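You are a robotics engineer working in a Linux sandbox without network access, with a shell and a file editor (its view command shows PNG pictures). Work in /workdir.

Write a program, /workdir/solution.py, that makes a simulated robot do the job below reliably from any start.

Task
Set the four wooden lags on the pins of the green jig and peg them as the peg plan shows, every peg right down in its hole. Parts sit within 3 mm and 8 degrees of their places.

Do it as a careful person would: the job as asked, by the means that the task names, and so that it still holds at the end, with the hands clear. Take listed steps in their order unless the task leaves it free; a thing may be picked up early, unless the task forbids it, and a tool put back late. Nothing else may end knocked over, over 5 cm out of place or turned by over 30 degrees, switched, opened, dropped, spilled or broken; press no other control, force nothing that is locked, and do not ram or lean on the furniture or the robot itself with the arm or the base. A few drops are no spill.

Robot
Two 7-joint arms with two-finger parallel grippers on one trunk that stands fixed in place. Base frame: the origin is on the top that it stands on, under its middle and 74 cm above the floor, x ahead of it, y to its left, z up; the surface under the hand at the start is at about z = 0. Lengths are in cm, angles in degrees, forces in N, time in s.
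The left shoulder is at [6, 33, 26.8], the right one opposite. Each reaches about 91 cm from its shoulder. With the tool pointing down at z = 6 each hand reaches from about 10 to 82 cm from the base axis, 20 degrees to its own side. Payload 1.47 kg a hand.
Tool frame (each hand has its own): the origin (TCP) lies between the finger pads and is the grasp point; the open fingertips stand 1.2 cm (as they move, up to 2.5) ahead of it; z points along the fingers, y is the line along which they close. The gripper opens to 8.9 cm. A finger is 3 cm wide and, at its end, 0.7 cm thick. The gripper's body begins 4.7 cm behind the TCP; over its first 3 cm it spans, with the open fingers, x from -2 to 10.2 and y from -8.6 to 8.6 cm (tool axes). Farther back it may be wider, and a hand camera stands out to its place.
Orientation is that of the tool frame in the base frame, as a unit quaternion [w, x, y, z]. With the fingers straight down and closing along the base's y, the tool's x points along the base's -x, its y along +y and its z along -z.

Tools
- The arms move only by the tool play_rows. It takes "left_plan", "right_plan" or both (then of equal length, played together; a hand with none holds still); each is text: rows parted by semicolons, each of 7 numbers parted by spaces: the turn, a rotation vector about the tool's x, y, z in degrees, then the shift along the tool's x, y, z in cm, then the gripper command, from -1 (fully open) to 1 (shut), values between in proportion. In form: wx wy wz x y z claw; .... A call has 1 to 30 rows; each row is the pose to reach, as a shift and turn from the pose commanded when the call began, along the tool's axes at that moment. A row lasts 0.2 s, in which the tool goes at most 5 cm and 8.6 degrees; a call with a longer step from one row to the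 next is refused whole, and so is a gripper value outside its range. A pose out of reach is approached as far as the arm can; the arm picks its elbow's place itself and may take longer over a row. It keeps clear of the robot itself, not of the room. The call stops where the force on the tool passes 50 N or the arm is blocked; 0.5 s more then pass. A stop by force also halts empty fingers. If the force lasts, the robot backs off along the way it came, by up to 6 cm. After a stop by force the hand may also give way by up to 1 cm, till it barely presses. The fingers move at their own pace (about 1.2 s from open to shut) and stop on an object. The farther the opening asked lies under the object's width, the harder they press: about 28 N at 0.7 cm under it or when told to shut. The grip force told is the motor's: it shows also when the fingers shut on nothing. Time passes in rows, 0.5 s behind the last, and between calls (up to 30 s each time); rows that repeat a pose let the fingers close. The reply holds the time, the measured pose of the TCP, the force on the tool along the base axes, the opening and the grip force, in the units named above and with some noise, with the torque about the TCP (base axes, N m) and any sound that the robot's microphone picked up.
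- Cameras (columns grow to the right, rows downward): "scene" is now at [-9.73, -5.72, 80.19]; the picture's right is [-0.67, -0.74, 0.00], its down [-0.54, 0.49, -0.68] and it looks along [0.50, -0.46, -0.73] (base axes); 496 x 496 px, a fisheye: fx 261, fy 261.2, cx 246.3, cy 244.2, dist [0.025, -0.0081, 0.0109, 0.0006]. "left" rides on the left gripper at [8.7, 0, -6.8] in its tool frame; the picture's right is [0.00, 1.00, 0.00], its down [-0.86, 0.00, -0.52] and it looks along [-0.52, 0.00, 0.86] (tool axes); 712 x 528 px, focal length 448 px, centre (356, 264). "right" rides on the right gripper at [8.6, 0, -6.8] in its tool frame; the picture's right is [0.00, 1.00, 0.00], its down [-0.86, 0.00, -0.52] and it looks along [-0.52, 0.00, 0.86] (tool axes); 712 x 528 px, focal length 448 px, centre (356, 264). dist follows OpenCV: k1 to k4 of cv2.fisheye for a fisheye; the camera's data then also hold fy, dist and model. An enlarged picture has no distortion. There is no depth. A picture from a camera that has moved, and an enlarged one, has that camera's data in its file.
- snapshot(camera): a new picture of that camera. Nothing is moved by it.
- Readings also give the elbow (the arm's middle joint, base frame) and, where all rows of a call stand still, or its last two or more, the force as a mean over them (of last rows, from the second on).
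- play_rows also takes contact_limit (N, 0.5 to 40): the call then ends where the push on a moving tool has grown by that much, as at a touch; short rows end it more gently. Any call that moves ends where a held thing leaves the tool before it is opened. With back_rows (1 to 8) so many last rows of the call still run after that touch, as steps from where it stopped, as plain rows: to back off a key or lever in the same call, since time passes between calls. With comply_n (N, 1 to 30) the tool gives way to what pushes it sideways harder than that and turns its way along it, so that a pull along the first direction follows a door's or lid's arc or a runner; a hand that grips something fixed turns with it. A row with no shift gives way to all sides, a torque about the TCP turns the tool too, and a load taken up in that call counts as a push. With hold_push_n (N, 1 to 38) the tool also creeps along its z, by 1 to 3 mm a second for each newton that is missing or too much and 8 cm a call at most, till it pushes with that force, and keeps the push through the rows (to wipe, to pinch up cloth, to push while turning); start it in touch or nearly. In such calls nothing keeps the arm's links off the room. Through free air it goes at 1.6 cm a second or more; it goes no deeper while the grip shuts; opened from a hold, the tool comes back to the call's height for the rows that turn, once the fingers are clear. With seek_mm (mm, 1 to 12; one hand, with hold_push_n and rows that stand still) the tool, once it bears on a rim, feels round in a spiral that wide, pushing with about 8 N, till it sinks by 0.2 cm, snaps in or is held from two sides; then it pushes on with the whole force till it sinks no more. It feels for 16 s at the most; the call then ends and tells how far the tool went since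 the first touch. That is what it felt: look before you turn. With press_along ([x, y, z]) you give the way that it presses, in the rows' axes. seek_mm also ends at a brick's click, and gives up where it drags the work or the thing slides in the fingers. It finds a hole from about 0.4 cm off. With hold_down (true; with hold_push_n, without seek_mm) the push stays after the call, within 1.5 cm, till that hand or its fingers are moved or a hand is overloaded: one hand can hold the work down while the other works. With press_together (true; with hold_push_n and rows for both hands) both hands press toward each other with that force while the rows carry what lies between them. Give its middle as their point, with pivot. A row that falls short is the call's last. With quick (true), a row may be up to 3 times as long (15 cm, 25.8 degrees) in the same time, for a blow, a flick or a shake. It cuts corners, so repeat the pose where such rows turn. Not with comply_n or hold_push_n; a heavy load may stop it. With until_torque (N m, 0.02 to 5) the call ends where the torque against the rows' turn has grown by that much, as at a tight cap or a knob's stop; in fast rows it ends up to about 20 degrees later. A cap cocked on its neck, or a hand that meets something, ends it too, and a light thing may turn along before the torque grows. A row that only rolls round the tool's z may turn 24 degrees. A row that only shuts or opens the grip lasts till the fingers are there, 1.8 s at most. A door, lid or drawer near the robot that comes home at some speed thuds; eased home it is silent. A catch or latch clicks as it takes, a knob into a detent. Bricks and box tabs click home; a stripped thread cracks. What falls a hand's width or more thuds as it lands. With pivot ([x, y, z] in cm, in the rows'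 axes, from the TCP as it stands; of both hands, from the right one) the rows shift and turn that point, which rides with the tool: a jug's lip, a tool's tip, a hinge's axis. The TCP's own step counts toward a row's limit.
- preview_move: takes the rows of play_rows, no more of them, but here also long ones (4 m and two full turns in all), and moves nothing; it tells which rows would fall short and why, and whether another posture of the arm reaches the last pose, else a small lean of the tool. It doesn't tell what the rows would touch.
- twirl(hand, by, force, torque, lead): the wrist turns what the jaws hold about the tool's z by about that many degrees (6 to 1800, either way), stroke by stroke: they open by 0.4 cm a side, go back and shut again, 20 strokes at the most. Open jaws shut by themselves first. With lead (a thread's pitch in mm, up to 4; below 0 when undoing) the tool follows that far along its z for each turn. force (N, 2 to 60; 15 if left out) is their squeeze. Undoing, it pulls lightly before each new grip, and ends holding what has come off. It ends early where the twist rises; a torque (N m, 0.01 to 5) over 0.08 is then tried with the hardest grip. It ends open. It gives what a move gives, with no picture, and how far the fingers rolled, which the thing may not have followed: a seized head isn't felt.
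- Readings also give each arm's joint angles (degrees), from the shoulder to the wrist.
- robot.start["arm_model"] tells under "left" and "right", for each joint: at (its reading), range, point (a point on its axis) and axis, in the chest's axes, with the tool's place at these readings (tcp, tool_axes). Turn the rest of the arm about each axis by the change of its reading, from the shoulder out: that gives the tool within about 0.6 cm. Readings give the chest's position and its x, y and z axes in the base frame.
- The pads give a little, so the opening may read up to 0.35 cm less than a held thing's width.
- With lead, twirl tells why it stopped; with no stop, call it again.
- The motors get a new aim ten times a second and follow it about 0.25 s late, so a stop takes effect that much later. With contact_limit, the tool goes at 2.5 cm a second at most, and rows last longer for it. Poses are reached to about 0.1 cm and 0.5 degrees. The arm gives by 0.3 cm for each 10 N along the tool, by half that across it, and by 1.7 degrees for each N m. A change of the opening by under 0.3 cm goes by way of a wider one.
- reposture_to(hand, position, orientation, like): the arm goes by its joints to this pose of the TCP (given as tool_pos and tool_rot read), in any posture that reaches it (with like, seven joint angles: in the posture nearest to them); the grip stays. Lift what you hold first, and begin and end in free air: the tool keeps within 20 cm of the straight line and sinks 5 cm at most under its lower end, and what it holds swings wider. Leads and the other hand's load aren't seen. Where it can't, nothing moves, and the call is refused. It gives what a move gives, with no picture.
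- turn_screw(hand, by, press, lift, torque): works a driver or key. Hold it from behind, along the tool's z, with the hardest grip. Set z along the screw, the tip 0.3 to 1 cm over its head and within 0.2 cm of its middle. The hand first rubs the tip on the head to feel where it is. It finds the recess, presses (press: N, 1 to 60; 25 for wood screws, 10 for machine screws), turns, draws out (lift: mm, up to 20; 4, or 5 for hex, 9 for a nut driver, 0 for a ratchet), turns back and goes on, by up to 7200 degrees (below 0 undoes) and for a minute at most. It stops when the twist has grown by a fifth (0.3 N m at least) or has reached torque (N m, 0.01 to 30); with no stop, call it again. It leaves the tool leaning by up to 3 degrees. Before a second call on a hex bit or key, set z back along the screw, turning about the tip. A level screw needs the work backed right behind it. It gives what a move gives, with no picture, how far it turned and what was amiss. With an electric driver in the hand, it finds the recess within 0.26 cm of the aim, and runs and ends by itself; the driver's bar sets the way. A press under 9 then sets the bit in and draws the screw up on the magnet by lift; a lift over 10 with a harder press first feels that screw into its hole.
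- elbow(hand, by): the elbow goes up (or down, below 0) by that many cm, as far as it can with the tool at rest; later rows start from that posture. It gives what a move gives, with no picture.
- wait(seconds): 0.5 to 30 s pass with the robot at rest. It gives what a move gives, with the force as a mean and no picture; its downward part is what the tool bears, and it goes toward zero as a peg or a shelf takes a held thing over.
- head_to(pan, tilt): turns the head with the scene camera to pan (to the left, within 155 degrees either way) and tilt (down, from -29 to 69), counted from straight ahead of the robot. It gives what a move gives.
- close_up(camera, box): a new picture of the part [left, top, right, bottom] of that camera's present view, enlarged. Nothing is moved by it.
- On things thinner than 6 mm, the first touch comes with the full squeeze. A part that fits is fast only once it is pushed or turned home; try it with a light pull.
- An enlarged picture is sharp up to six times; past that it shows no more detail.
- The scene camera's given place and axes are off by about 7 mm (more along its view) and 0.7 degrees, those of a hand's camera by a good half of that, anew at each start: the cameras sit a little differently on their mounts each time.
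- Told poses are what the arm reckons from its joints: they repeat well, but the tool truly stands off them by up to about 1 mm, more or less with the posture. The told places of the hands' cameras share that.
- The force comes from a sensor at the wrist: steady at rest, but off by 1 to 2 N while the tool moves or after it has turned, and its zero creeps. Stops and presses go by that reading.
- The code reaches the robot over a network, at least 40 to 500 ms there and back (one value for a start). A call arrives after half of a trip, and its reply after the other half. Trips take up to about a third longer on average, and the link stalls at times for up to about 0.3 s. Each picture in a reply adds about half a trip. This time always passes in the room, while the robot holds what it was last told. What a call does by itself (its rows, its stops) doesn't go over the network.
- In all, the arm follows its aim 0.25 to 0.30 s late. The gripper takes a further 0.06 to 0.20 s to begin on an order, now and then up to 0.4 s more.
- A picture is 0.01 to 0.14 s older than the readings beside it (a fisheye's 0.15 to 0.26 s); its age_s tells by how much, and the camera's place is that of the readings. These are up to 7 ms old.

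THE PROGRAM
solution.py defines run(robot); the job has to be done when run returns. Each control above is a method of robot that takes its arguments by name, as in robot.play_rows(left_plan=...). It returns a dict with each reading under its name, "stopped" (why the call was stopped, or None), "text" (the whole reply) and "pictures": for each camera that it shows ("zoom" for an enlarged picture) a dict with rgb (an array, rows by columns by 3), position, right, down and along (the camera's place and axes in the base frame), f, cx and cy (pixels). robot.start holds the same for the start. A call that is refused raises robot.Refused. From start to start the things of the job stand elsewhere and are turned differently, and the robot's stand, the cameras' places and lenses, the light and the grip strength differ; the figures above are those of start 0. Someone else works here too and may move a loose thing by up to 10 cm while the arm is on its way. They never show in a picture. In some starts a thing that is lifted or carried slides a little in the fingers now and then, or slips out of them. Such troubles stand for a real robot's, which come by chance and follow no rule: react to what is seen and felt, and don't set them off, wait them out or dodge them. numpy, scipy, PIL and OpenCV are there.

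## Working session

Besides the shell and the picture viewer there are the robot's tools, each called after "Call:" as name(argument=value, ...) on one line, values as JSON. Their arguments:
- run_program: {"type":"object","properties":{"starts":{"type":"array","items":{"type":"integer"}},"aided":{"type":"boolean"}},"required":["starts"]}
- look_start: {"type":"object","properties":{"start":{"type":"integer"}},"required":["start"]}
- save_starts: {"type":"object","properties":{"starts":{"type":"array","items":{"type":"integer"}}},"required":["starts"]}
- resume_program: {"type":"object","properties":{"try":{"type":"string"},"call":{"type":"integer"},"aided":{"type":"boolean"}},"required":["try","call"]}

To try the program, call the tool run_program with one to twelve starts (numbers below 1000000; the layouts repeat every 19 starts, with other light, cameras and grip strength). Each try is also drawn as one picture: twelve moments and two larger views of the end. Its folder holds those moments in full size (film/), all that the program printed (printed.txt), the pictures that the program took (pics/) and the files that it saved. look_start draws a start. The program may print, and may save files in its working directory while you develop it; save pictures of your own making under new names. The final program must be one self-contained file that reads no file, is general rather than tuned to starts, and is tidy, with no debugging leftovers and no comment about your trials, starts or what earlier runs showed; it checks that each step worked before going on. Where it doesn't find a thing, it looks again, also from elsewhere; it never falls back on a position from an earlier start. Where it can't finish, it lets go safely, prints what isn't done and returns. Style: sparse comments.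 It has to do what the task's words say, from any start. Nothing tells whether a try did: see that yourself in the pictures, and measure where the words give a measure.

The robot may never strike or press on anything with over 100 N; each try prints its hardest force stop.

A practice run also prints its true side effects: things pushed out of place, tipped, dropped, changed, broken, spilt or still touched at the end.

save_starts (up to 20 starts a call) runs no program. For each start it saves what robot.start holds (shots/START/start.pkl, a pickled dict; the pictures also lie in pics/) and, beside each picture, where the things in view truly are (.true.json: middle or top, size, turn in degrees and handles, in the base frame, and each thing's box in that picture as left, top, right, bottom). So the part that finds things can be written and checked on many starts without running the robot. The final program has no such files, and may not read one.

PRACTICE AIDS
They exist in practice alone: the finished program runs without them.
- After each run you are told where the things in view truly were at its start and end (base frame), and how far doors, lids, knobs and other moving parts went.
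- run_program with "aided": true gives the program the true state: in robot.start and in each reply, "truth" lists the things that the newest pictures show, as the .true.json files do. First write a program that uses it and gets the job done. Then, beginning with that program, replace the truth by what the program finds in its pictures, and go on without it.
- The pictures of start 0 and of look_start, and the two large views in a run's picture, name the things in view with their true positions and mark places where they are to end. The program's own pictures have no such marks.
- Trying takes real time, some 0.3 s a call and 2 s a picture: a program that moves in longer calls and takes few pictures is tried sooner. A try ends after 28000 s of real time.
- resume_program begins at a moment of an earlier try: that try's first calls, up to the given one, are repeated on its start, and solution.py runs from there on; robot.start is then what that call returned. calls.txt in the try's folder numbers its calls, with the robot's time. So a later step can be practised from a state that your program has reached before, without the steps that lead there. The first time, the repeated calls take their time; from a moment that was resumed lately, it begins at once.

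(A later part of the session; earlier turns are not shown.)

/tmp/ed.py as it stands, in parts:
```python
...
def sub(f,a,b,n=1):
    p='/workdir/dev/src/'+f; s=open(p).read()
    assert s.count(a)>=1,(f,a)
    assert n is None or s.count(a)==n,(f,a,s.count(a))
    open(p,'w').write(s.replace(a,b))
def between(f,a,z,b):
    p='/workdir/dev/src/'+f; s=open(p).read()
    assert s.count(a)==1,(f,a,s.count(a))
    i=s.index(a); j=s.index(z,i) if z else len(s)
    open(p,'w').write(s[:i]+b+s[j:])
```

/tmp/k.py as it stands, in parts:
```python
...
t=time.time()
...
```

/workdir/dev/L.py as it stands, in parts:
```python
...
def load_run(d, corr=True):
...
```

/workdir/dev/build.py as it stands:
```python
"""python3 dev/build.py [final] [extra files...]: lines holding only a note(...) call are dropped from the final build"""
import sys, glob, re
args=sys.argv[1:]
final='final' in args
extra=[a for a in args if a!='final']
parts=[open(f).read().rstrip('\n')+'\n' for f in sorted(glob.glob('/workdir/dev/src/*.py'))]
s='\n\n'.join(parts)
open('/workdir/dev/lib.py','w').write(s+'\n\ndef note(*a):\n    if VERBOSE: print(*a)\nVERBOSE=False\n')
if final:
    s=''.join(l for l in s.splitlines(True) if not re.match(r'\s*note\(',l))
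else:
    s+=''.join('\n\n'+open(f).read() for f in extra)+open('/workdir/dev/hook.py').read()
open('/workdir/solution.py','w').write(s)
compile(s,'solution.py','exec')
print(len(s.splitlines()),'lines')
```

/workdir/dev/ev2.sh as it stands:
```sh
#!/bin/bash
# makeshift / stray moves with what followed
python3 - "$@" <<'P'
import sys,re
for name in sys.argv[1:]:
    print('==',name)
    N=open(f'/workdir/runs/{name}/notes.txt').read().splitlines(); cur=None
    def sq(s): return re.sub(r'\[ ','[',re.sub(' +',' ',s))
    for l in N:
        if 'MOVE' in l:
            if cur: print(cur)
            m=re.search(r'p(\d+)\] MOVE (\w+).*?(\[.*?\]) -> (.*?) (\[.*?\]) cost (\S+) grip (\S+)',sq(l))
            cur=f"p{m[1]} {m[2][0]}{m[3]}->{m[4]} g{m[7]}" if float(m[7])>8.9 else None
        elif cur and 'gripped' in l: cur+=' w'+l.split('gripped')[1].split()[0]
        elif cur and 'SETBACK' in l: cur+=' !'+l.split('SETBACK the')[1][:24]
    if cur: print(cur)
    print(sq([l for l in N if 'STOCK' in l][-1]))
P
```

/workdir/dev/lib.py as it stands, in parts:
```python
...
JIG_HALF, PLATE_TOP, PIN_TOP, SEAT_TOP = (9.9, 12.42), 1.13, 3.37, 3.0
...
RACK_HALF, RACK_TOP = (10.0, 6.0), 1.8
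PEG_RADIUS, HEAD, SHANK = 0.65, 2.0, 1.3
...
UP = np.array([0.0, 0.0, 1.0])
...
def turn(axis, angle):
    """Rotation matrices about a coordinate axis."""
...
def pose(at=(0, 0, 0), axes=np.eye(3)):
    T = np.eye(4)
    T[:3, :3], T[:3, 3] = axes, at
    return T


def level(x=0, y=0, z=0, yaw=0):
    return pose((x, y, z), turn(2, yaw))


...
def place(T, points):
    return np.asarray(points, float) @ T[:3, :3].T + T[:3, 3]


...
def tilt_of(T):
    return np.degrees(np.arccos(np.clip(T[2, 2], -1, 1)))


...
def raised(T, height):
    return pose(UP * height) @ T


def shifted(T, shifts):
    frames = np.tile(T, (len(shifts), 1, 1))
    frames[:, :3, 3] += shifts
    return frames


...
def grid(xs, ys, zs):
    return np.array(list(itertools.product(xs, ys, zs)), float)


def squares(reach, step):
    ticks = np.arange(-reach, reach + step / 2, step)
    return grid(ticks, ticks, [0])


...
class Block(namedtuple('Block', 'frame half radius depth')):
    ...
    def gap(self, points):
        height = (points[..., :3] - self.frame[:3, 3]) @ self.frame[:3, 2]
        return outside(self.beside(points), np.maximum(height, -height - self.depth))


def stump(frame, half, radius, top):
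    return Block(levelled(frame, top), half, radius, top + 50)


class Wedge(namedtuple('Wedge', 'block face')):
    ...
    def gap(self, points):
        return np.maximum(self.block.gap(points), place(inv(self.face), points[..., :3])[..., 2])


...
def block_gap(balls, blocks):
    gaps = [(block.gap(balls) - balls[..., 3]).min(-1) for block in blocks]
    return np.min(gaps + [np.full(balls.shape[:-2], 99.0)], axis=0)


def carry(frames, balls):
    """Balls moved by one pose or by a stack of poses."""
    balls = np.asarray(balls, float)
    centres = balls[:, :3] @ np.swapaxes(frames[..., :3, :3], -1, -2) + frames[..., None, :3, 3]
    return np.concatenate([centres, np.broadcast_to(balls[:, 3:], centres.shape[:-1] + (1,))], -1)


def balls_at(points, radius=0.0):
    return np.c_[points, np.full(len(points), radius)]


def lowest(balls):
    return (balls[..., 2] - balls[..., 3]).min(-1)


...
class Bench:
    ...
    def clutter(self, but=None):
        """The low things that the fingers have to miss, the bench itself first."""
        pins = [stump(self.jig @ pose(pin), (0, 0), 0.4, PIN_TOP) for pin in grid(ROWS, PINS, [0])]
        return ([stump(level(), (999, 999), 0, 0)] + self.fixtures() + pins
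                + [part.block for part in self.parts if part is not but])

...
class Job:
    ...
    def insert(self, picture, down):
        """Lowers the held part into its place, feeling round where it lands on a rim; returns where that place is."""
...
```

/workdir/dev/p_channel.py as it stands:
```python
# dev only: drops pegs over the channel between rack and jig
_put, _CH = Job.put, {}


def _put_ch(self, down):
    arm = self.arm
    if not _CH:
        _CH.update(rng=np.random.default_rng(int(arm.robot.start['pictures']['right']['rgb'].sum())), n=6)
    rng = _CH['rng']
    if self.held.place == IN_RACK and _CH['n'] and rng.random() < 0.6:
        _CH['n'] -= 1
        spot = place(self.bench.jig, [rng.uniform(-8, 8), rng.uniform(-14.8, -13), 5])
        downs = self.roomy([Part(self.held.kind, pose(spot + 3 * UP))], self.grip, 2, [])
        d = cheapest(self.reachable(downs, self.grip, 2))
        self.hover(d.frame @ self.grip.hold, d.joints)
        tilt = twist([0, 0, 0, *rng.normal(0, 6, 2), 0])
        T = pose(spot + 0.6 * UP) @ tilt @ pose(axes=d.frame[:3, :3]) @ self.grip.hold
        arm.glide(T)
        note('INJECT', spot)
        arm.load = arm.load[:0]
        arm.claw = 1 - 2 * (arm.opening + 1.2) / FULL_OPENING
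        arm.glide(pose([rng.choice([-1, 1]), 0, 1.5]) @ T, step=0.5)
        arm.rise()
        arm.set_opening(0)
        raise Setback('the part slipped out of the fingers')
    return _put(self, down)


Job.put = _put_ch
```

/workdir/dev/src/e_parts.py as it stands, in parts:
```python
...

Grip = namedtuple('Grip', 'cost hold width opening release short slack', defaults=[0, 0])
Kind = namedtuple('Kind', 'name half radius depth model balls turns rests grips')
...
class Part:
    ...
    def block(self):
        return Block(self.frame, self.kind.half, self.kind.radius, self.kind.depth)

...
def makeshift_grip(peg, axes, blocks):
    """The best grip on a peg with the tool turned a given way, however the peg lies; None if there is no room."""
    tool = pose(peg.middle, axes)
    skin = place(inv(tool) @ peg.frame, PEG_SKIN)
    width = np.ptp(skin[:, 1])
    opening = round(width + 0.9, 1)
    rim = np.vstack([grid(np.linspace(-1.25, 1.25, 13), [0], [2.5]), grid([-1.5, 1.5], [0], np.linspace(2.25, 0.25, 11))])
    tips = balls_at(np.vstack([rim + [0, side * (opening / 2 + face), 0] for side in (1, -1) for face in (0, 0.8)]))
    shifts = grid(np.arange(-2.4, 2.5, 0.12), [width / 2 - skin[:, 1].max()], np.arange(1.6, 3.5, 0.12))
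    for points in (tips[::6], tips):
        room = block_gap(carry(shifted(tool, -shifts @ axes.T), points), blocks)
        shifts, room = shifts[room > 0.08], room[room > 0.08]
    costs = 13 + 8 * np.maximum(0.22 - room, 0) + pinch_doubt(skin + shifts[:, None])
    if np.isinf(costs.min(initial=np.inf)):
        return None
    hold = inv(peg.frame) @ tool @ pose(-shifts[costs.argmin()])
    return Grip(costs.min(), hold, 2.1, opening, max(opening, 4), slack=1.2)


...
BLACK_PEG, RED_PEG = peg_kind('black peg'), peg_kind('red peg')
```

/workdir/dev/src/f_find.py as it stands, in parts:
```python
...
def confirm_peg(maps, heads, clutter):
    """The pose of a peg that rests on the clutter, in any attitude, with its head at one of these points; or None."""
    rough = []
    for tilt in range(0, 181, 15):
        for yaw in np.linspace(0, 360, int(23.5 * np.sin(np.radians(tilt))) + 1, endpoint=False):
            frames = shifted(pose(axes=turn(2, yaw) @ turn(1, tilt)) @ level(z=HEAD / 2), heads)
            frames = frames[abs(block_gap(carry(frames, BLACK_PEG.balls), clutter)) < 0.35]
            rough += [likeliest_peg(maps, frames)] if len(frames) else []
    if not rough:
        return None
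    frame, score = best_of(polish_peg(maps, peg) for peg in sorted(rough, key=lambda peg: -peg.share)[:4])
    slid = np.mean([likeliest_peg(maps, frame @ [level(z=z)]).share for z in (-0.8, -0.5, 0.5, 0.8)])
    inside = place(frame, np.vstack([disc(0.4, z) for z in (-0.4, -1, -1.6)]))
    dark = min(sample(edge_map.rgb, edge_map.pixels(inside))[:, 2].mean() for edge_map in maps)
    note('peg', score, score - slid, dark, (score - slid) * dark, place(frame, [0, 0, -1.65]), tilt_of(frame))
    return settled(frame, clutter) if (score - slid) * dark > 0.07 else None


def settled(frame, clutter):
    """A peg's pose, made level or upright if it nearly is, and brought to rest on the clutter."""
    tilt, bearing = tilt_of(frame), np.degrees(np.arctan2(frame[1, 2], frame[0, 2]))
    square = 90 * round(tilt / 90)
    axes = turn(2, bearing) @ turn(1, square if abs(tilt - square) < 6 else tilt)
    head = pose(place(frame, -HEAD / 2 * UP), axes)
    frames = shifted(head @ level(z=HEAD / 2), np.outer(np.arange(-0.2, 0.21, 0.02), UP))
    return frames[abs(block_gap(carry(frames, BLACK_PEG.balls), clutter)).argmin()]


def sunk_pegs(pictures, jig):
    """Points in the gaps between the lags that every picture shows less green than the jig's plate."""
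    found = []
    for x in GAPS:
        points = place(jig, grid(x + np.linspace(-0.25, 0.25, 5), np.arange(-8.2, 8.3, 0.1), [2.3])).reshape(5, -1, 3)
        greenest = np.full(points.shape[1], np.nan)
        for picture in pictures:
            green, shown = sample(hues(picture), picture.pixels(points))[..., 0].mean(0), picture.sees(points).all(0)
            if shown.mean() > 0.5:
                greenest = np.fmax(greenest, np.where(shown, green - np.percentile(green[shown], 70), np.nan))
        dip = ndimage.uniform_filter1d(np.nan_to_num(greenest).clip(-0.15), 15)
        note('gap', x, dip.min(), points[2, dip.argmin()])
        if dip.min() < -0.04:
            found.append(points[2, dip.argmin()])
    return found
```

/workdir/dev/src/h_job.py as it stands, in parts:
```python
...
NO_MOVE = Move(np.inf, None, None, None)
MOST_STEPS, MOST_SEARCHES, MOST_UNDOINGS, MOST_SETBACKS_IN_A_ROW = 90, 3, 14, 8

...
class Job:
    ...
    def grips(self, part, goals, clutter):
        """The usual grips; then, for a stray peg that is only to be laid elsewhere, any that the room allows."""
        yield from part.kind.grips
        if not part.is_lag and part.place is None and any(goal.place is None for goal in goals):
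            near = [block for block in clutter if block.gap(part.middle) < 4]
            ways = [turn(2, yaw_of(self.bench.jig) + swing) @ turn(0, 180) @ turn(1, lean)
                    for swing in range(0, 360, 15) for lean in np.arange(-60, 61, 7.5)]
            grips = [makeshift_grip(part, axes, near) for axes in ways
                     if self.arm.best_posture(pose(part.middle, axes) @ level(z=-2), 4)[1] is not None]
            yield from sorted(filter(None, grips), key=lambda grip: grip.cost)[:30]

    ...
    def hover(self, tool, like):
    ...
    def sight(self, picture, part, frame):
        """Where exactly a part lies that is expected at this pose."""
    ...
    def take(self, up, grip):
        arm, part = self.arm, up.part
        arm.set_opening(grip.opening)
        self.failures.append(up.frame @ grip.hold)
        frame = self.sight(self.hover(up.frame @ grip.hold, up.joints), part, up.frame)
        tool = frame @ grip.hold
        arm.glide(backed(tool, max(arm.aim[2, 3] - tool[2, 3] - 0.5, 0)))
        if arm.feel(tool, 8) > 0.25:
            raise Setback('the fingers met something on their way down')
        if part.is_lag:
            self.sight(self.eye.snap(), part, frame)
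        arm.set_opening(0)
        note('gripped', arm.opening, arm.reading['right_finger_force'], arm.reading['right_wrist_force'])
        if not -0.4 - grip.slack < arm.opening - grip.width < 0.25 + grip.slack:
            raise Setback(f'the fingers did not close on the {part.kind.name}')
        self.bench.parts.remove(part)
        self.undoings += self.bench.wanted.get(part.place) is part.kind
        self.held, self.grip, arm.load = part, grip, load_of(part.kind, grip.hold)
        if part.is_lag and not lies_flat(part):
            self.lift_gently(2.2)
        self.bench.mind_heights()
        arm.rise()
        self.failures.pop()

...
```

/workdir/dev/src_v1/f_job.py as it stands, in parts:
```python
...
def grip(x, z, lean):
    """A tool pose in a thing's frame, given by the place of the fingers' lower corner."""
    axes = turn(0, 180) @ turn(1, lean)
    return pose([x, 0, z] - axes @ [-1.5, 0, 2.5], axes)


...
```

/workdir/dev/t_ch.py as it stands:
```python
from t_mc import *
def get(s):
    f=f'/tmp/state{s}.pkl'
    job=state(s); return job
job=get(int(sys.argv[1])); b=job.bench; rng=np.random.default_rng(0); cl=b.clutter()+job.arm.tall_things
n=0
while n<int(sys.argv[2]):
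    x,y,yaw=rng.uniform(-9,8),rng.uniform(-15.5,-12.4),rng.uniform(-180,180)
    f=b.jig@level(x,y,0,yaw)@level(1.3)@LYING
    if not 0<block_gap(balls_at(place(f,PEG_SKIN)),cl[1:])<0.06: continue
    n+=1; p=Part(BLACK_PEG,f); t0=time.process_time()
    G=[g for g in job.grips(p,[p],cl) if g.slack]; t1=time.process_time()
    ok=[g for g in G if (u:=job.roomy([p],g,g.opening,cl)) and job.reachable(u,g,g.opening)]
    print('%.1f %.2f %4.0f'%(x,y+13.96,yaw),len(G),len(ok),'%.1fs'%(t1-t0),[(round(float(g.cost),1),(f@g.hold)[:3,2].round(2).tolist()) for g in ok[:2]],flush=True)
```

```bash
cd /workdir; cat > dev/t_mk.py <<'E'
import sys,re; sys.path.insert(0,'/workdir/dev')
from L import *
for name in sys.argv[1:]:
    R=load_run(name); N=open(f'/workdir/runs/{name}/notes.txt').read().splitlines(); L={e['n']:e for e in R.log}
    print([l for l in N if 'calibrated' in l][0])
    jy=round(float(re.search(r'calibrated \S+ \[\s*(\S+)\s+(\S+?)\s*\]',[l for l in N if 'calibrated' in l][0])[2]))
    for i,l in enumerate(N):
        m=re.search(r'MOVE (\w+).*?\[(.*?)\] -> .* grip (\S+)',l)
        if m and float(m[3])>13 and 'sight' in N[i+1]:
            c=int(re.search(r' c(\d+)',N[i+1])[1]); est=np.array(m[2].split(),float)
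            T=[t for t in L[c]['out']['truth'] if t['name'].endswith('peg') and norm(est-t['centre'])<1.5]
            e=L[c+2]; o=e['out']
            if 'not where' in N[i+2]: print('notwhere',est,N[i+1][-40:],T and (T[0]['centre'],T[0]['yaw'])); continue
            tool=pose(o['right_tool_pos'],Rotation.from_quat(np.roll(o['right_tool_rot'],-1)).as_matrix())
            op=o['right_opening']
            rim = np.vstack([grid(np.linspace(-1.25, 1.25, 13), [0], [2.5]), grid([-1.5, 1.5], [0], np.linspace(2.25, -1.5, 21))])
            tips = carry(tool,balls_at(np.vstack([rim + [0, side * (op / 2 + face), 0] for side in (1, -1) for face in (0, 0.8)])))
            gaps=[block_gap(tips,[b]) for b in (stump(level(23,jy),JIG_HALF,0,PLATE_TOP),stump(level(21,jy-21.5),RACK_HALF,0,RACK_TOP))]
            print(re.search(r'p\d+',N[i+1])[0],'err',T and (est-T[0]['centre']).round(1),T and (T[0]['yaw'],T[0]['tilt']),'z',tool[:3,2].round(1),'x',tool[:3,0].round(1),'gaps',np.round(gaps+[lowest(tips)],2),'F',np.round(o['right_wrist_force']),N[i+2].split('] ')[1][:22])
E
python3 dev/t_mk.py 019_start16 019_start18 | sed -E 's/ +/ /g; s/\[ /[/g'
```

```text
[31s c16 p7] calibrated 0.88 [22.98 -43.01] -0.08 [0.21 -0.08 0.62 -0.02 0.05 -0.1 ]
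p306 err [-0.1 -0.2 0.4] (-90.0, 90) z [0. -0. -1.] x [-1. 0. -0.] gaps [0.17 0.11 1.3 ] F [0. 0. -0.] gripped 0.00 23.00 [0.
p335 err [0.1 -0.2 0.3] (-41.0, 90) z [-0. 0.5 -0.9] x [0.3 0.8 0.4] gaps [0.47 0.01 0.54] F [-0. -0. 0.] gripped 0.00 22.10 [-0
p390 err [0. -0.2 0.2] (-47.0, 90) z [-0. -0.6 -0.8] x [0. -0.8 0.6] gaps [0.15 0.41 0.62] F [-0. 1. 4.] gripped 1.60 27.90 [2.
p458 err [-0. 0. 0.3] (96.0, 90) z [0. -0. -1.] x [1. -0. 0.] gaps [0.19 0.33 1.32] F [0. 0. 0.] gripped 0.00 22.50 [-0
p475 err [-0.1 0. 0.1] (96.0, 90) z [0. 0.6 -0.8] x [0. -0.8 -0.6] gaps [0.32 0.76 0.73] F [0. 0. 0.] SETBACK the fingers me
p489 err [-0. -0. 0.2] (96.0, 90) z [0. 0.6 -0.8] x [0. 0.8 0.6] gaps [0.9 0.55 1.09] F [0. 0. 2.] SETBACK the fingers me
p503 err [-0. -0. 0.2] (96.0, 90) z [-0. -0.4 -0.9] x [-0. -0.9 0.4] gaps [0.28 0.18 0.97] F [0. 0. -0.] gripped 0.00 22.90 [0.
p517 err [-0.5 1.3 0.1] (-75.0, 90) z [0. 0.1 -1. ] x [-0. -1. -0.1] gaps [0.13 0.08 0.74] F [-1. -1. 4.] gripped 0.00 22.80 [0.
p531 err [0.4 1.2 0.1] (-75.0, 90) z [-0.1 0.5 -0.9] x [0.2 -0.8 -0.5] gaps [0.02 0.4 0.92] F [-0. 0. 0.] gripped 0.00 21.70 [0.
p545 err [0. 0. 0.1] (90.0, 90) z [0. 0.8 -0.6] x [0. 0.6 0.8] gaps [0.53 0. 0.56] F [0. 0. 0.] SETBACK the fingers me
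p559 err [-0. 0. 0.1] (90.0, 90) z [-0. 0.3 -1. ] x [-0. -1. -0.3] gaps [0.15 1.4 0.96] F [-0. -0. 0.] gripped 0.00 22.50 [-0
p573 err [-0. 1.3 0.2] (-78.0, 90) z [-0.1 0.2 -1. ] x [-0.2 0.9 0.3] gaps [0.15 -0.01 0.96] F [-0. -0. 0.] gripped 2.04 27.40 [0.
p588 err [-0. -0. -0.1] (-46.0, 90) z [-0. 0.4 -0.9] x [-0. -0.9 -0.4] gaps [0.1 0.19 0.36] F [0. -0. 0.] gripped 2.07 27.90 [0.
p602 err [-0. -0.1 -0. ] (-47.0, 90) z [0.2 0.8 -0.6] x [0.2 0.6 0.8] gaps [0.19 0.02 0.38] F [-0. 1. 2.] gripped 1.85 27.90 [9.
p616 err [-0. -0. 0.1] (129.0, 90) z [0. -0.5 -0.9] x [0. 0.9 -0.5] gaps [0.23 0.18 0.69] F [-0. 0. -0.] gripped 0.00 21.90 [-0
p630 err [-0.1 -0. 0.1] (136.0, 90) z [-0. 0.1 -1. ] x [0. 1. 0.1] gaps [0.14 0.08 0.8 ] F [-0. 0. 2.] gripped 0.00 22.00 [-1
p644 err [-0.1 -0. 0.1] (137.0, 90) z [0.1 0.4 -0.9] x [0.2 0.9 0.4] gaps [0.26 0.45 0.67] F [-0. 0. -0.] gripped 1.40 28.00 [4.
p658 err [-0. -0. -0.] (117.0, 90) z [0.3 0.5 -0.8] x [0.4 0.7 0.6] gaps [0.09 0.26 0.27] F [0. 0. -0.] gripped 1.40 27.60 [3.
p676 err [-0.1 -0. -0.1] (176.0, 90) z [0.4 0. -0.9] x [-0.9 -0. -0.4] gaps [0.12 2.14 0.63] F [1. 0. -0.] gripped 0.00 21.90 [-1
p687 err [0. -0.1 0.1] (-1.0, 90) z [0.5 0. -0.9] x [0.9 -0. 0.5] gaps [0.13 2.97 0.43] F [-0. -0. 0.] gripped 0.00 22.80 [-0
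p707 err [-0. 0. -0.] (91.0, 90) z [-0. 0.1 -1. ] x [0. 1. 0.1] gaps [0.1 0.13 0.85] F [-0. 0. 1.] gripped 0.00 21.20 [-0
p718 err [-0.1 -0.3 0.1] (82.0, 90) z [-0.2 -0.8 -0.6] x [-0.2 -0.6 0.8] gaps [0.21 0.45 1.19] F [-0. -2. 2.] SETBACK the fingers me
p729 err [-0.1 -0.4 0. ] (82.0, 90) z [0. 0.1 -1. ] x [-0. -1. -0.1] gaps [-0.02 0.2 0.73] F [-1. 0. 2.] gripped 0.00 21.90 [-2
p740 err [-0.1 -0.4 0.1] (80.0, 90) z [0.1 0.5 -0.9] x [0.2 0.8 0.5] gaps [0.06 0.21 0.86] F [0. 0. -0.] gripped 0.00 23.00 [0.
p751 err [-0.1 0.2 0.1] (102.0, 90) z [0. 0.5 -0.8] x [-0. -0.8 -0.5] gaps [1.17 0.01 1.09] F [-0. -1. 1.] SETBACK the fingers me
p793 err [0. 0. 0.3] (102.0, 90) z [-0. -0.5 -0.9] x [-0. 0.9 -0.5] gaps [0.57 0.1 0.84] F [0. 0. 0.] gripped 0.00 22.10 [0.
p842 err [-0. -0. 0.2] (107.0, 90) z [-0.2 0.6 -0.8] x [-0.2 0.8 0.6] gaps [0.14 0.2 0.97] F [0. -0. 0.] gripped 2.04 27.30 [0.
p863 err [0.1 -0.3 -0.1] (-92.0, 90) z [-0. -0.7 -0.7] x [-0. -0.7 0.7] gaps [0.16 0.87 0.83] F [-0. -1. 2.] gripped 0.00 21.70 [-0
p877 err [-0. 0.5 0.1] (90.0, 90) z [0. 0.2 -1. ] x [0. 1. 0.2] gaps [0.13 0.52 0.89] F [0. -0. 1.] gripped 0.00 16.30 [0.
p891 err [-0.1 -0. -0.1] (-88.0, 90) z [0. 0.6 -0.8] x [-0. 0.8 0.6] gaps [0.06 1.04 0.69] F [0. -0. 0.] gripped 3.28 27.90 [0.
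notwhere [24.93 -57.78 0.64] 495 p909] sight 0.28 [-0.03 -0.06 0. ] ([24.9, -57.8, 0.6], 91.0)
p920 err [0. -0. 0.1] (91.0, 90) z [0. 0.6 -0.8] x [0. 0.8 0.6] gaps [0.77 -0.01 0.61] F [-0. 0. 1.] gripped 3.28 27.80 [-0
[36s c17 p7] calibrated 0.87 [23.02 -33.06] 0.09 [0.18 -0.39 0.22 0.16 0.08 0.09]
p150 err [0. 0.1 0.2] (81.0, 90) z [-0. 0.6 -0.8] x [-0. -0.8 -0.6] gaps [0.15 1.26 0.9 ] F [0. 0. 0.] gripped 2.03 28.60 [0.
p174 err [0. -0. 0.1] (95.0, 90) z [-0. 0.5 -0.9] x [0. 0.9 0.5] gaps [0.14 0.38 0.4 ] F [-0. -0. 0.] gripped 1.99 28.10 [0.
p195 err [0. 0. -0.] (76.0, 90) z [0. -0.6 -0.8] x [0. -0.8 0.6] gaps [0.34 0.1 0.48] F [0. 0. 0.] gripped 3.36 28.30 [0.
p213 err [0. -0.1 -0.1] (-100.0, 90) z [-0.2 0.7 -0.7] x [-0.5 0.5 0.7] gaps [0.88 0.15 0.22] F [-0. -0. 0.] gripped 0.97 28.00 [-2
p224 err [0. -0.1 -0. ] (97.0, 90) z [0. 0.5 -0.9] x [0. -0.9 -0.5] gaps [0.5 0.19 0.61] F [0. -0. 0.] gripped 2.20 27.90 [0.
```

```bash
cd /workdir; python3 - <<'E'
import sys; sys.path.insert(0,'/workdir/dev')
from ed import *
between('f_find.py',"def settled(","def sunk_pegs(",'''def settled(frame, clutter):
    """A peg's pose, made level or upright if it nearly is and has room to be, and sunk onto the clutter."""
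    tilt, bearing = tilt_of(frame), np.degrees(np.arctan2(frame[1, 2], frame[0, 2]))
    nudges = np.vstack([squares(0.24, 0.06) + z * UP for z in np.arange(-0.5, 0.31, 0.02)])
    nudges = nudges[np.argsort(nudges[:, 2] + 0.7 * norm(nudges[:, :2], axis=1))]
    for slope in [square for square, near in ((0, 7), (90, 25), (180, 7)) if abs(tilt - square) < near] + [tilt]:
        head = pose(place(frame, -HEAD / 2 * UP), turn(2, bearing) @ turn(1, slope))
        frames = shifted(head @ level(z=HEAD / 2), nudges)
        free = block_gap(carry(frames, BLACK_PEG.balls), clutter) > -0.02
        if free.any():
            return frames[free.argmax()]
    return frame


''')
sub('f_find.py',"""            frames = frames[abs(block_gap(carry(frames, BLACK_PEG.balls), clutter)) < 0.35]
""","""            here, lower = (block_gap(carry(raised(frames, z), BLACK_PEG.balls), clutter) for z in (0, -0.7))
            frames = frames[(here > -0.35) & (lower < -0.35)]
""")
sub('e_parts.py',"""    rim = np.vstack([grid(np.linspace(-1.25, 1.25, 13), [0], [2.5]), grid([-1.5, 1.5], [0], np.linspace(2.25, 0.25, 11))])
    tips = balls_at(np.vstack([rim + [0, side * (opening / 2 + face), 0] for side in (1, -1) for face in (0, 0.8)]))
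""","""    fingers = balls_at(np.vstack([(FINGER_EDGES + [0, opening / 2, 0]) * [1, side, 1] for side in (1, -1)]))
""")
sub('e_parts.py',"for points in (tips[::6], tips):","for points in (fingers[fingers[:, 2] > 1][::5], fingers):")
sub('e_parts.py',"Grip = namedtuple","""FINGER_EDGES = np.vstack([grid(np.linspace(-1.25, 1.25, 13), [0, 0.8], [2.5]),
                          grid([-1.5, 1.5], [0, 0.8], np.arange(2.25, -2, -0.22)),
                          grid([-1.5, 1.5], [1.6], np.arange(0.3, -2, -0.4))])
Grip = namedtuple""")
sub('h_job.py',"if block.gap(part.middle) < 4]","if block.gap(part.middle) < 6]")
sub('h_job.py',"""        frame = self.sight(self.hover(up.frame @ grip.hold, up.joints), part, up.frame)
""","""        picture = self.hover(up.frame @ grip.hold, up.joints)
        frame = up.frame if grip.slack else self.sight(picture, part, up.frame)
""")
sub('h_job.py',"= 90, 3, 14, 8","= 90, 3, 14, 12")
E
python3 dev/build.py; timeout 500 python3 dev/t_ch.py 16 22 & (python3 dev/t_e.py 0 > /tmp/e0.txt ; python3 dev/t_e.py 1 > /tmp/e1.txt); wait;  cat /tmp/e[01].txt | grep ^T | sort | sed -E 's/ +/ /g; s/array//; s/\[ /[/g' | cut -c1-150; echo F $(cat /tmp/e0.txt /tmp/e1.txt | grep ^F | cut -d' ' -f2 | sort -rn| head -12)
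```

```text
1905 lines
1.8 -0.70 -165 18 13 2.6s [(15.7, [0.0, 0.5, -0.87]), (16.0, [0.0, 0.38, -0.92])]
-8.8 -0.41 -152 29 19 2.5s [(16.1, [0.0, 0.5, -0.87]), (16.1, [0.0, 0.5, -0.87])]
-1.5 0.86    0 25 21 3.9s [(15.7, [0.0, 0.71, -0.71]), (15.9, [0.0, 0.61, -0.79])]
2.4 0.22   46 30 21 3.4s [(17.2, [0.0, 0.5, -0.87]), (17.4, [0.0, 0.38, -0.92])]
-5.9 -0.24  -44 22 16 3.0s [(17.7, [0.0, 0.5, -0.87]), (17.9, [0.0, 0.38, -0.92])]
-9.0 -0.04   39 30 22 2.5s [(17.0, [0.1, 0.37, -0.92]), (17.0, [0.1, 0.37, -0.92])]
-4.3 0.65   16 26 19 3.2s [(15.7, [0.0, 0.61, -0.79]), (15.8, [0.0, 0.71, -0.71])]
-3.2 0.49  157 26 20 3.3s [(15.7, [0.0, 0.61, -0.79]), (15.8, [0.0, 0.5, -0.87])]
5.6 -0.12 -135 22 17 2.9s [(17.9, [0.0, 0.5, -0.87]), (18.3, [0.0, 0.38, -0.92])]
4.3 -0.35 -142 26 18 2.9s [(16.8, [0.0, 0.5, -0.87]), (16.8, [0.0, 0.61, -0.79])]
4.4 -0.63 -160 22 15 2.7s [(15.9, [0.0, 0.5, -0.87]), (16.2, [0.0, 0.61, -0.79])]
2.4 0.67   15 30 22 3.9s [(15.5, [0.0, 0.61, -0.79]), (15.7, [0.0, 0.71, -0.71])]
0.7 0.10 -143 30 22 3.5s [(16.9, [0.0, 0.61, -0.79]), (17.1, [0.0, 0.5, -0.87])]
6.1 -0.85   -4 14 11 2.5s [(16.0, [0.0, 0.38, -0.92]), (16.0, [0.0, 0.38, -0.92])]
-4.4 -0.20 -132 22 18 3.3s [(17.9, [0.0, 0.5, -0.87]), (18.4, [0.0, 0.38, -0.92])]
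-1.0 -0.72 -169 14 11 2.9s [(15.8, [0.0, 0.38, -0.92]), (15.8, [0.0, 0.38, -0.92])]
-4.8 0.78    5 22 18 3.8s [(15.7, [0.0, 0.71, -0.71]), (15.8, [0.0, 0.61, -0.79])]
0.3 -0.23  -51 28 20 3.1s [(17.6, [0.0, 0.61, -0.79]), (17.9, [0.0, 0.71, -0.71])]
-5.7 0.56 -160 26 19 3.8s [(16.3, [0.0, 0.79, -0.61]), (16.4, [0.0, 0.71, -0.71])]
7.9 0.29  -29 22 20 2.7s [(16.8, [-0.0, -0.5, -0.87]), (17.3, [0.0, 0.13, -0.99])]
6.4 0.38  146 30 26 2.7s [(16.1, [0.0, 0.5, -0.87]), (16.5, [0.19, 0.68, -0.71])]
-7.6 -0.27  150 16 12 2.9s [(16.8, [0.0, 0.38, -0.92]), (16.8, [0.0, 0.38, -0.92])]
T 0.091 start1 26 [0.15 0.1 0.95] (([27.3, -43.4, 2.2]), 116) ('b', [27.3, -43.3, 2.2], 108) 4.9s
T 0.107 start1 17 [0.19 0.11 0.95] (([27.3, -43.3, 2.2]), 90) ('b', [27.3, -43.3, 2.2], 108) 4.1s
T 0.117 start1 71 [0.19 0.12 0.96] (([27.3, -43.2, 2.2]), 90) ('b', [27.3, -43.3, 2.2], 108) 3.7s
T 0.127 start1 16 [0.29 0.13 0.96] (([18.1, -51.2, 3.4]), 0) ('b', [18.1, -51.2, 3.5], 0) 4.6s
T 0.137 start2 25 [0.24 0.15 0.95] (([28.5, -42. , 0.6]), 90) ('b', [28.6, -42.0, 0.7], 90) 4.4s
T 0.138 start2 18 [0.24 0.14 0.96] (([28.6, -42. , 0.6]), 90) ('b', [28.6, -42.0, 0.7], 90) 4.6s
T 0.143 start2 37 [0.24 0.15 0.96] (([28.6, -42. , 0.6]), 90) ('b', [28.6, -42.0, 0.7], 90) 3.9s
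T 0.149 start2 22 [0.26 0.16 0.95] (([28.5, -42. , 0.6]), 90) ('b', [28.6, -42.0, 0.7], 90) 3.8s
T 0.152 start0 0 [0.32 0.15 1. ] (([21.6, -47.4, 4.6]), 0) ('b', [21.6, -47.4, 4.7], 0) 4.6s
T 0.158 start0 1 [0.29 0.19 0.85] (([20.5, -50.7, 3.6]), 90) ('b', [20.5, -50.6, 3.7], 90) 4.7s
T 0.185 start2 16 [0.27 0.19 0.97] (([23.7, -35.2, 3.7]), 126) ('b', [23.7, -35.2, 3.7], 121) 4.5s
T 0.196 start5 0 [0.29 0.2 0.97] (([17.6, -42.9, 3.6]), 90) ('b', [17.6, -42.9, 3.7], 90) 3.9s
T 0.200 start5 1 [0.3 0.2 0.99] (([27.9, -35.1, 3.6]), 90) ('b', [27.9, -35.1, 3.6], 89) 4.4s
T 0.210 start1 24 [0.35 0.23 0.93] (([18.7, -39.9, 1.8]), 90) ('r', [18.7, -39.8, 1.9], 90) 4.8s
T 0.213 start2 36 [0.35 0.22 0.95] (([18.7, -31.4, 1.8]), 90) ('r', [18.8, -31.4, 1.9], 90) 4.1s
T 0.216 start2 17 [0.35 0.22 0.99] (([23.9, -5.1, 0.6]), 90) ('b', [24.0, -5.1, 0.7], 90) 3.7s
T 0.226 start0 5 [0.47 0.23 1. ] (([24.9, -61.3, 3.4]), 0) ('r', [24.9, -61.3, 3.5], 0) 4.3s
T 0.227 start1 69 [0.34 0.24 0.95] (([18.7, -39.9, 1.8]), 90) ('r', [18.7, -39.8, 1.9], 90) 3.6s
T 0.233 start0 4 [0.37 0.23 1. ] (([30.2, -18.8, 0.6]), 90) ('b', [30.2, -18.8, 0.6], 90) 4.5s
T 0.233 start1 1 [0.39 0.26 0.89] (([18.7, -39.9, 1.8]), 90) ('r', [18.7, -39.8, 1.9], 90) 4.4s
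T 0.235 start1 0 [0.38 0.24 1. ] (([18.9, -39.9, 1.8]), 90) ('r', [18.9, -39.9, 1.9], 90) 4.2s
T 0.236 start1 61 [0.38 0.26 0.92] (([18.7, -39.9, 1.8]), 90) ('r', [18.7, -39.8, 1.9], 90) 4.3s
T 0.237 start1 62 [0.38 0.27 0.88] (([18.7, -39.9, 1.8]), 90) ('r', [18.7, -39.8, 1.9], 90) 3.7s
T 0.238 start2 0 [0.39 0.24 1. ] (([18.7, -31.5, 1.8]), 90) ('r', [18.8, -31.4, 1.9], 90) 4.4s
T 0.249 start5 2 [0.45 0.25 1. ] (([21.8, -53.8, 3.4]), 0) ('r', [21.8, -53.8, 3.5], 0) 3.9s
T 0.270 start1 2 [0.37 0.28 0.96] (([18.7, -39.9, 1.8]), 90) ('r', [18.7, -39.8, 1.9], 90) 4.3s
T 0.273 start2 1 [0.43 0.27 1. ] (([18.8, -31.5, 1.8]), 90) ('r', [18.8, -31.4, 1.9], 90) 3.6s
T 0.285 start2 2 [0.45 0.29 0.97] (([18.8, -31.4, 1.8]), 90) ('r', [18.8, -31.4, 1.9], 90) 4.6s
F 0.059 0.050 0.046 0.046 0.046 0.041 0.032 0.031 0.030 0.020 0.020 0.019
```

```bash
cd /workdir; sed -i 's/n=6)/n=2)/; s/rng.uniform(-8, 8), rng.uniform(-14.8, -13)/(2 * _CH["n"] - 1) * rng.uniform(3, 7) - 1, rng.uniform(-14.8, -13)/; s/pose(\[rng.choice(\[-1, 1\]), 0, 1.5\])/pose([*rng.normal(0, 0.8, 2), 1.5])/; s/rng.normal(0, 6, 2)/rng.choice([-1, 1], 2) * rng.uniform(5, 9, 2)/' dev/p_channel.py; python3 dev/build.py dev/p_channel.py
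```

```text
1936 lines
```

Call:
run_program(starts=[0,1,3,16], aided=true)

```text
start 0: the program ran to its end; ended at 745 s after 464 calls; force stops 0; side effects: none; picture: runs/020_start0/film.png
truly, at the start (base frame, cm): dobby lag middle [8.2, -15.8, 0.7], turned -84.0 degrees; black peg middle [13.0, -60.5, 2.2], turned -90.0 degrees; black peg middle [13.0, -64.5, 2.2], turned -90.0 degrees; black peg middle [13.0, -68.5, 2.2], turned -90.0 degrees; red peg middle [29.0, -64.5, 2.2], turned -90.0 degrees; dobby lag middle [18.1, -14.0, 0.7], turned -93.0 degrees; black peg middle [17.0, -60.5, 2.2], turned -90.0 degrees; black peg middle [17.0, -64.5, 2.2], turned -90.0 degrees; black peg middle [17.0, -68.5, 2.2], turned -90.0 degrees; dobby lag middle [25.7, -18.2, 0.7], turned -91.0 degrees; black peg middle [21.0, -60.5, 2.2], turned -90.0 degrees; black peg middle [21.0, -64.5, 2.2], turned -90.0 degrees; black peg middle [21.0, -68.5, 2.2], turned -90.0 degrees; dobby lag middle [33.9, -24.4, 0.7], turned -72.0 degrees; black peg middle [25.0, -60.5, 2.2], turned -90.0 degrees; black peg middle [25.0, -64.5, 2.2], turned -90.0 degrees
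truly, at the end (base frame, cm): dobby lag middle [29.3, -43.0, 2.3], turned -90.0 degrees; black peg middle [29.3, -43.0, 3.4], turned -109.0 degrees; black peg middle [25.1, -40.7, 3.4], turned -70.0 degrees; black peg middle [29.3, -36.1, 3.4], turned -30.0 degrees; red peg middle [16.7, -49.9, 3.4], turned -70.0 degrees; dobby lag middle [25.1, -43.1, 2.3], turned 90.0 degrees; black peg middle [16.7, -38.4, 3.4], turned 10.0 degrees; black peg middle [20.9, -40.8, 3.4], turned -50.0 degrees; black peg middle [25.1, -45.4, 3.4], turned -20.0 degrees; dobby lag middle [20.9, -43.1, 2.3], turned 90.0 degrees; black peg middle [16.7, -36.1, 3.4], turned -100.0 degrees; black peg middle [16.7, -45.3, 3.4], turned -110.0 degrees; black peg middle [20.9, -47.7, 3.4], turned -41.0 degrees; dobby lag middle [16.7, -43.0, 2.3], turned -90.0 degrees; black peg middle [29.3, -47.6, 3.4], turned 108.0 degrees; black peg middle [20.9, -38.5, 3.4], turned -70.0 degrees
truly, parts that move: mailer right front ear turns from 90 (shut) to 0 (open) degrees: -0 at the start, -0 to -0 on the way, -0 at the end; mailer right side turns from 90 (shut) to 0 (open) degrees: 0 at the start, 0 to 0 on the way, 0 at the end; mailer inner wall turns from 90 (shut) to 0 (open) degrees: 0 at the start, 0 to 0 on the way, 0 at the end; mailer wall top turns from 90 (shut) to 0 (open) degrees: -0 at the start, -0 to -0 on the way, -0 at the end; mailer front wall turns from 90 (shut) to 0 (open) degrees: -0 at the start, -0 to -0 on the way, -0 at the end
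Setback: the part slipped out of the fingers.
Setback: the part slipped out of the fingers.
Setback: the fingers did not close on the black peg.
Setback: the part slipped out of the fingers.
All lags are on their pins and pegged as the plan shows.

start 1: the program ran to its end; ended at 619 s after 387 calls; force stops 0; side effects: none; picture: runs/020_start1/film.png
truly, at the start (base frame, cm): dobby lag middle [11.2, -11.0, 0.7], turned -98.0 degrees; black peg middle [13.0, -50.5, 2.2], turned -90.0 degrees; black peg middle [13.0, -54.5, 2.2], turned -90.0 degrees; black peg middle [13.0, -58.5, 2.2], turned -90.0 degrees; red peg middle [29.0, -54.5, 2.2], turned -90.0 degrees; dobby lag middle [18.9, -6.2, 0.7], turned -87.0 degrees; black peg middle [17.0, -50.5, 2.2], turned -90.0 degrees; black peg middle [17.0, -54.5, 2.2], turned -90.0 degrees; black peg middle [17.0, -58.5, 2.2], turned -90.0 degrees; dobby lag middle [24.6, -4.2, 0.7], turned -89.0 degrees; black peg middle [21.0, -50.5, 2.2], turned -90.0 degrees; black peg middle [21.0, -54.5, 2.2], turned -90.0 degrees; black peg middle [21.0, -58.5, 2.2], turned -90.0 degrees; dobby lag middle [30.5, -5.8, 0.7], turned -94.0 degrees; black peg middle [25.0, -50.5, 2.2], turned -90.0 degrees; black peg middle [25.0, -54.5, 2.2], turned -90.0 degrees
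truly, at the end (base frame, cm): dobby lag middle [29.3, -33.0, 2.3], turned -90.0 degrees; black peg middle [16.7, -26.1, 3.4], turned -10.0 degrees; black peg middle [25.1, -35.2, 3.4], turned -30.0 degrees; black peg middle [29.3, -26.1, 3.4], turned -12.0 degrees; red peg middle [16.8, -39.9, 3.4], turned -50.0 degrees; dobby lag middle [25.1, -32.9, 2.3], turned -90.0 degrees; black peg middle [16.7, -35.3, 3.4], turned -20.0 degrees; black peg middle [25.1, -32.9, 3.4], turned -50.0 degrees; black peg middle [29.3, -37.5, 3.4], turned -70.0 degrees; dobby lag middle [20.9, -32.9, 2.3], turned -90.0 degrees; black peg middle [20.9, -37.6, 3.4], turned 79.0 degrees; black peg middle [20.9, -28.3, 3.4], turned -54.0 degrees; black peg middle [25.1, -30.6, 3.4], turned -70.0 degrees; dobby lag middle [16.7, -33.0, 2.3], turned -90.0 degrees; black peg middle [16.7, -28.4, 3.4], turned 138.0 degrees; black peg middle [20.9, -30.6, 3.4], turned -30.0 degrees
Setback: the part slipped out of the fingers.
Setback: the fingers met something on their way down.
Setback: the fingers met something on their way down.
Setback: the part slipped out of the fingers.
All lags are on their pins and pegged as the plan shows.

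start 3: the program ran to its end; ended at 612 s after 378 calls; force stops 0; side effects: none; picture: runs/020_start3/film.png
truly, at the start (base frame, cm): dobby lag middle [4.1, -16.2, 0.7], turned -94.0 degrees; black peg middle [13.0, -50.5, 2.2], turned -90.0 degrees; black peg middle [13.0, -54.5, 2.2], turned -90.0 degrees; black peg middle [13.0, -58.5, 2.2], turned -90.0 degrees; dobby lag middle [12.6, -11.5, 0.7], turned -109.0 degrees; black peg middle [17.0, -50.5, 2.2], turned -90.0 degrees; black peg middle [17.0, -54.5, 2.2], turned -90.0 degrees; black peg middle [17.0, -58.5, 2.2], turned -90.0 degrees; dobby lag middle [22.5, -6.7, 0.7], turned -85.0 degrees; black peg middle [21.0, -50.5, 2.2], turned -90.0 degrees; black peg middle [21.0, -54.5, 2.2], turned -90.0 degrees; black peg middle [21.0, -58.5, 2.2], turned -90.0 degrees; dobby lag middle [28.6, -4.9, 0.7], turned 88.0 degrees; black peg middle [25.0, -50.5, 2.2], turned -90.0 degrees; black peg middle [25.0, -54.5, 2.2], turned -90.0 degrees; black peg middle [25.0, -58.5, 2.2], turned -90.0 degrees
truly, at the end (base frame, cm): dobby lag middle [29.3, -33.0, 2.3], turned 90.0 degrees; black peg middle [16.8, -26.1, 3.4], turned -10.0 degrees; black peg middle [25.1, -33.0, 3.4], turned -50.0 degrees; black peg middle [29.4, -37.5, 3.4], turned -70.0 degrees; red peg middle [20.8, -47.1, 0.7], turned -99.0 degrees; dobby lag middle [25.1, -32.9, 2.3], turned 90.0 degrees; black peg middle [24.9, -47.5, 0.7], turned -93.0 degrees; black peg middle [20.9, -28.3, 3.4], turned -20.0 degrees; black peg middle [29.3, -33.0, 3.4], turned -60.0 degrees; dobby lag middle [20.9, -32.9, 2.3], turned -90.0 degrees; black peg middle [16.8, -28.4, 3.4], turned 40.0 degrees; black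 peg middle [20.9, -30.6, 3.4], turned -70.0 degrees; black peg middle [25.1, -30.6, 3.4], turned -70.0 degrees; dobby lag middle [16.7, -33.0, 2.3], turned 90.0 degrees; black peg middle [16.7, -35.3, 3.4], turned 0.0 degrees; black peg middle [20.9, -37.5, 3.4], turned -50.0 degrees
truly, parts that move: mailer right front ear turns from 90 (shut) to 0 (open) degrees: -0 at the start, -0 to -0 on the way, -0 at the end; mailer inner wall turns from 90 (shut) to 0 (open) degrees: 0 at the start, 0 to 0 on the way, 0 at the end; mailer wall top turns from 90 (shut) to 0 (open) degrees: -0 at the start, -0 to -0 on the way, -0 at the end
Setback: the part slipped out of the fingers.
Setback: the part slipped out of the fingers.
Not done: hole 7 of lag 1, hole 1 of lag 4.

start 16: the program ran to its end; ended at 840 s after 504 calls; force stops 2, the hardest at 50 N; side effects: none; picture: runs/020_start16/film.png
truly, at the start (base frame, cm): dobby lag middle [9.8, -16.9, 0.7], turned -89.0 degrees; black peg middle [13.0, -60.5, 2.2], turned -90.0 degrees; black peg middle [13.0, -64.5, 2.2], turned -90.0 degrees; black peg middle [13.0, -68.5, 2.2], turned -90.0 degrees; red peg middle [29.0, -64.5, 2.2], turned -90.0 degrees; dobby lag middle [15.8, -16.7, 0.7], turned -82.0 degrees; black peg middle [17.0, -60.5, 2.2], turned -90.0 degrees; black peg middle [17.0, -64.5, 2.2], turned -90.0 degrees; black peg middle [17.0, -68.5, 2.2], turned -90.0 degrees; dobby lag middle [24.3, -16.9, 0.7], turned -98.0 degrees; black peg middle [21.0, -60.5, 2.2], turned -90.0 degrees; black peg middle [21.0, -64.5, 2.2], turned -90.0 degrees; black peg middle [21.0, -68.5, 2.2], turned -90.0 degrees; dobby lag middle [31.2, -18.0, 0.7], turned -96.0 degrees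; black peg middle [25.0, -60.5, 2.2], turned -90.0 degrees; black peg middle [25.0, -64.5, 2.2], turned -90.0 degrees
truly, at the end (base frame, cm): dobby lag middle [29.3, -43.0, 2.3], turned -90.0 degrees; black peg middle [16.6, -38.5, 3.4], turned -40.0 degrees; black peg middle [25.0, -40.7, 3.4], turned -70.0 degrees; black peg middle [29.3, -36.1, 3.4], turned -30.0 degrees; red peg middle [16.6, -50.0, 3.4], turned -71.0 degrees; dobby lag middle [20.9, -43.0, 2.3], turned 90.0 degrees; black peg middle [16.6, -36.2, 3.4], turned -90.0 degrees; black peg middle [20.9, -40.7, 3.4], turned -50.0 degrees; black peg middle [25.1, -45.3, 3.4], turned -13.0 degrees; dobby lag middle [25.0, -43.1, 2.3], turned 90.0 degrees; black peg middle [29.2, -43.0, 3.4], turned -171.0 degrees; black peg middle [16.7, -45.3, 3.4], turned -70.0 degrees; black peg middle [20.9, -47.6, 3.4], turned -40.0 degrees; dobby lag middle [16.6, -43.1, 2.3], turned -90.0 degrees; black peg middle [29.3, -47.6, 3.4], turned -34.0 degrees; black peg middle [20.9, -38.4, 3.4], turned -20.0 degrees
truly, parts that move: mailer right front ear turns from 90 (shut) to 0 (open) degrees: -0 at the start, -0 to -0 on the way, -0 at the end; mailer right side turns from 90 (shut) to 0 (open) degrees: 0 at the start, 0 to 0 on the way, 0 at the end; mailer inner wall turns from 90 (shut) to 0 (open) degrees: 0 at the start, 0 to 0 on the way, 0 at the end; mailer wall top turns from 90 (shut) to 0 (open) degrees: -0 at the start, -0 to -0 on the way, -0 at the end
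Setback: the lag is not where it was.
Setback: the lag does not seem to be in its place.
Setback: the part slipped out of the fingers.
Setback: the part slipped out of the fingers.
All lags are on their pins and pegged as the plan shows.
```

```bash
cd /workdir; bash dev/ev2.sh 020_start0 020_start1 020_start3 020_start16
```

```text
== 020_start0
p83 b[31.36 -57.39 0.63]->None g15.88 w0.00 ! fingers did not close o
p94 b[32.29 -57.33 0.63]->None g16.26 w1.32
p109 b[12.58 -57.86 0.64]->None g15.87 w2.32 ! part slipped out of the
p117 b[10.35 -56. 0.64]->None g9.00 w1.27
[745s c464 p131] STOCK 0 rack 0 undone 0
== 020_start1
[619s c387 p104] STOCK 0 rack 0 undone 0
== 020_start3
[612s c378 p113] STOCK 0 b[24.9 -47.5 0.6]t90 r[20.8 -47.1 0.6]t90 rack 0 undone 2
== 020_start16
p116 b[24.17 -56.57 0.63]->None g16.70 w2.27
[840s c504 p136] STOCK 0 rack 0 undone 0
```

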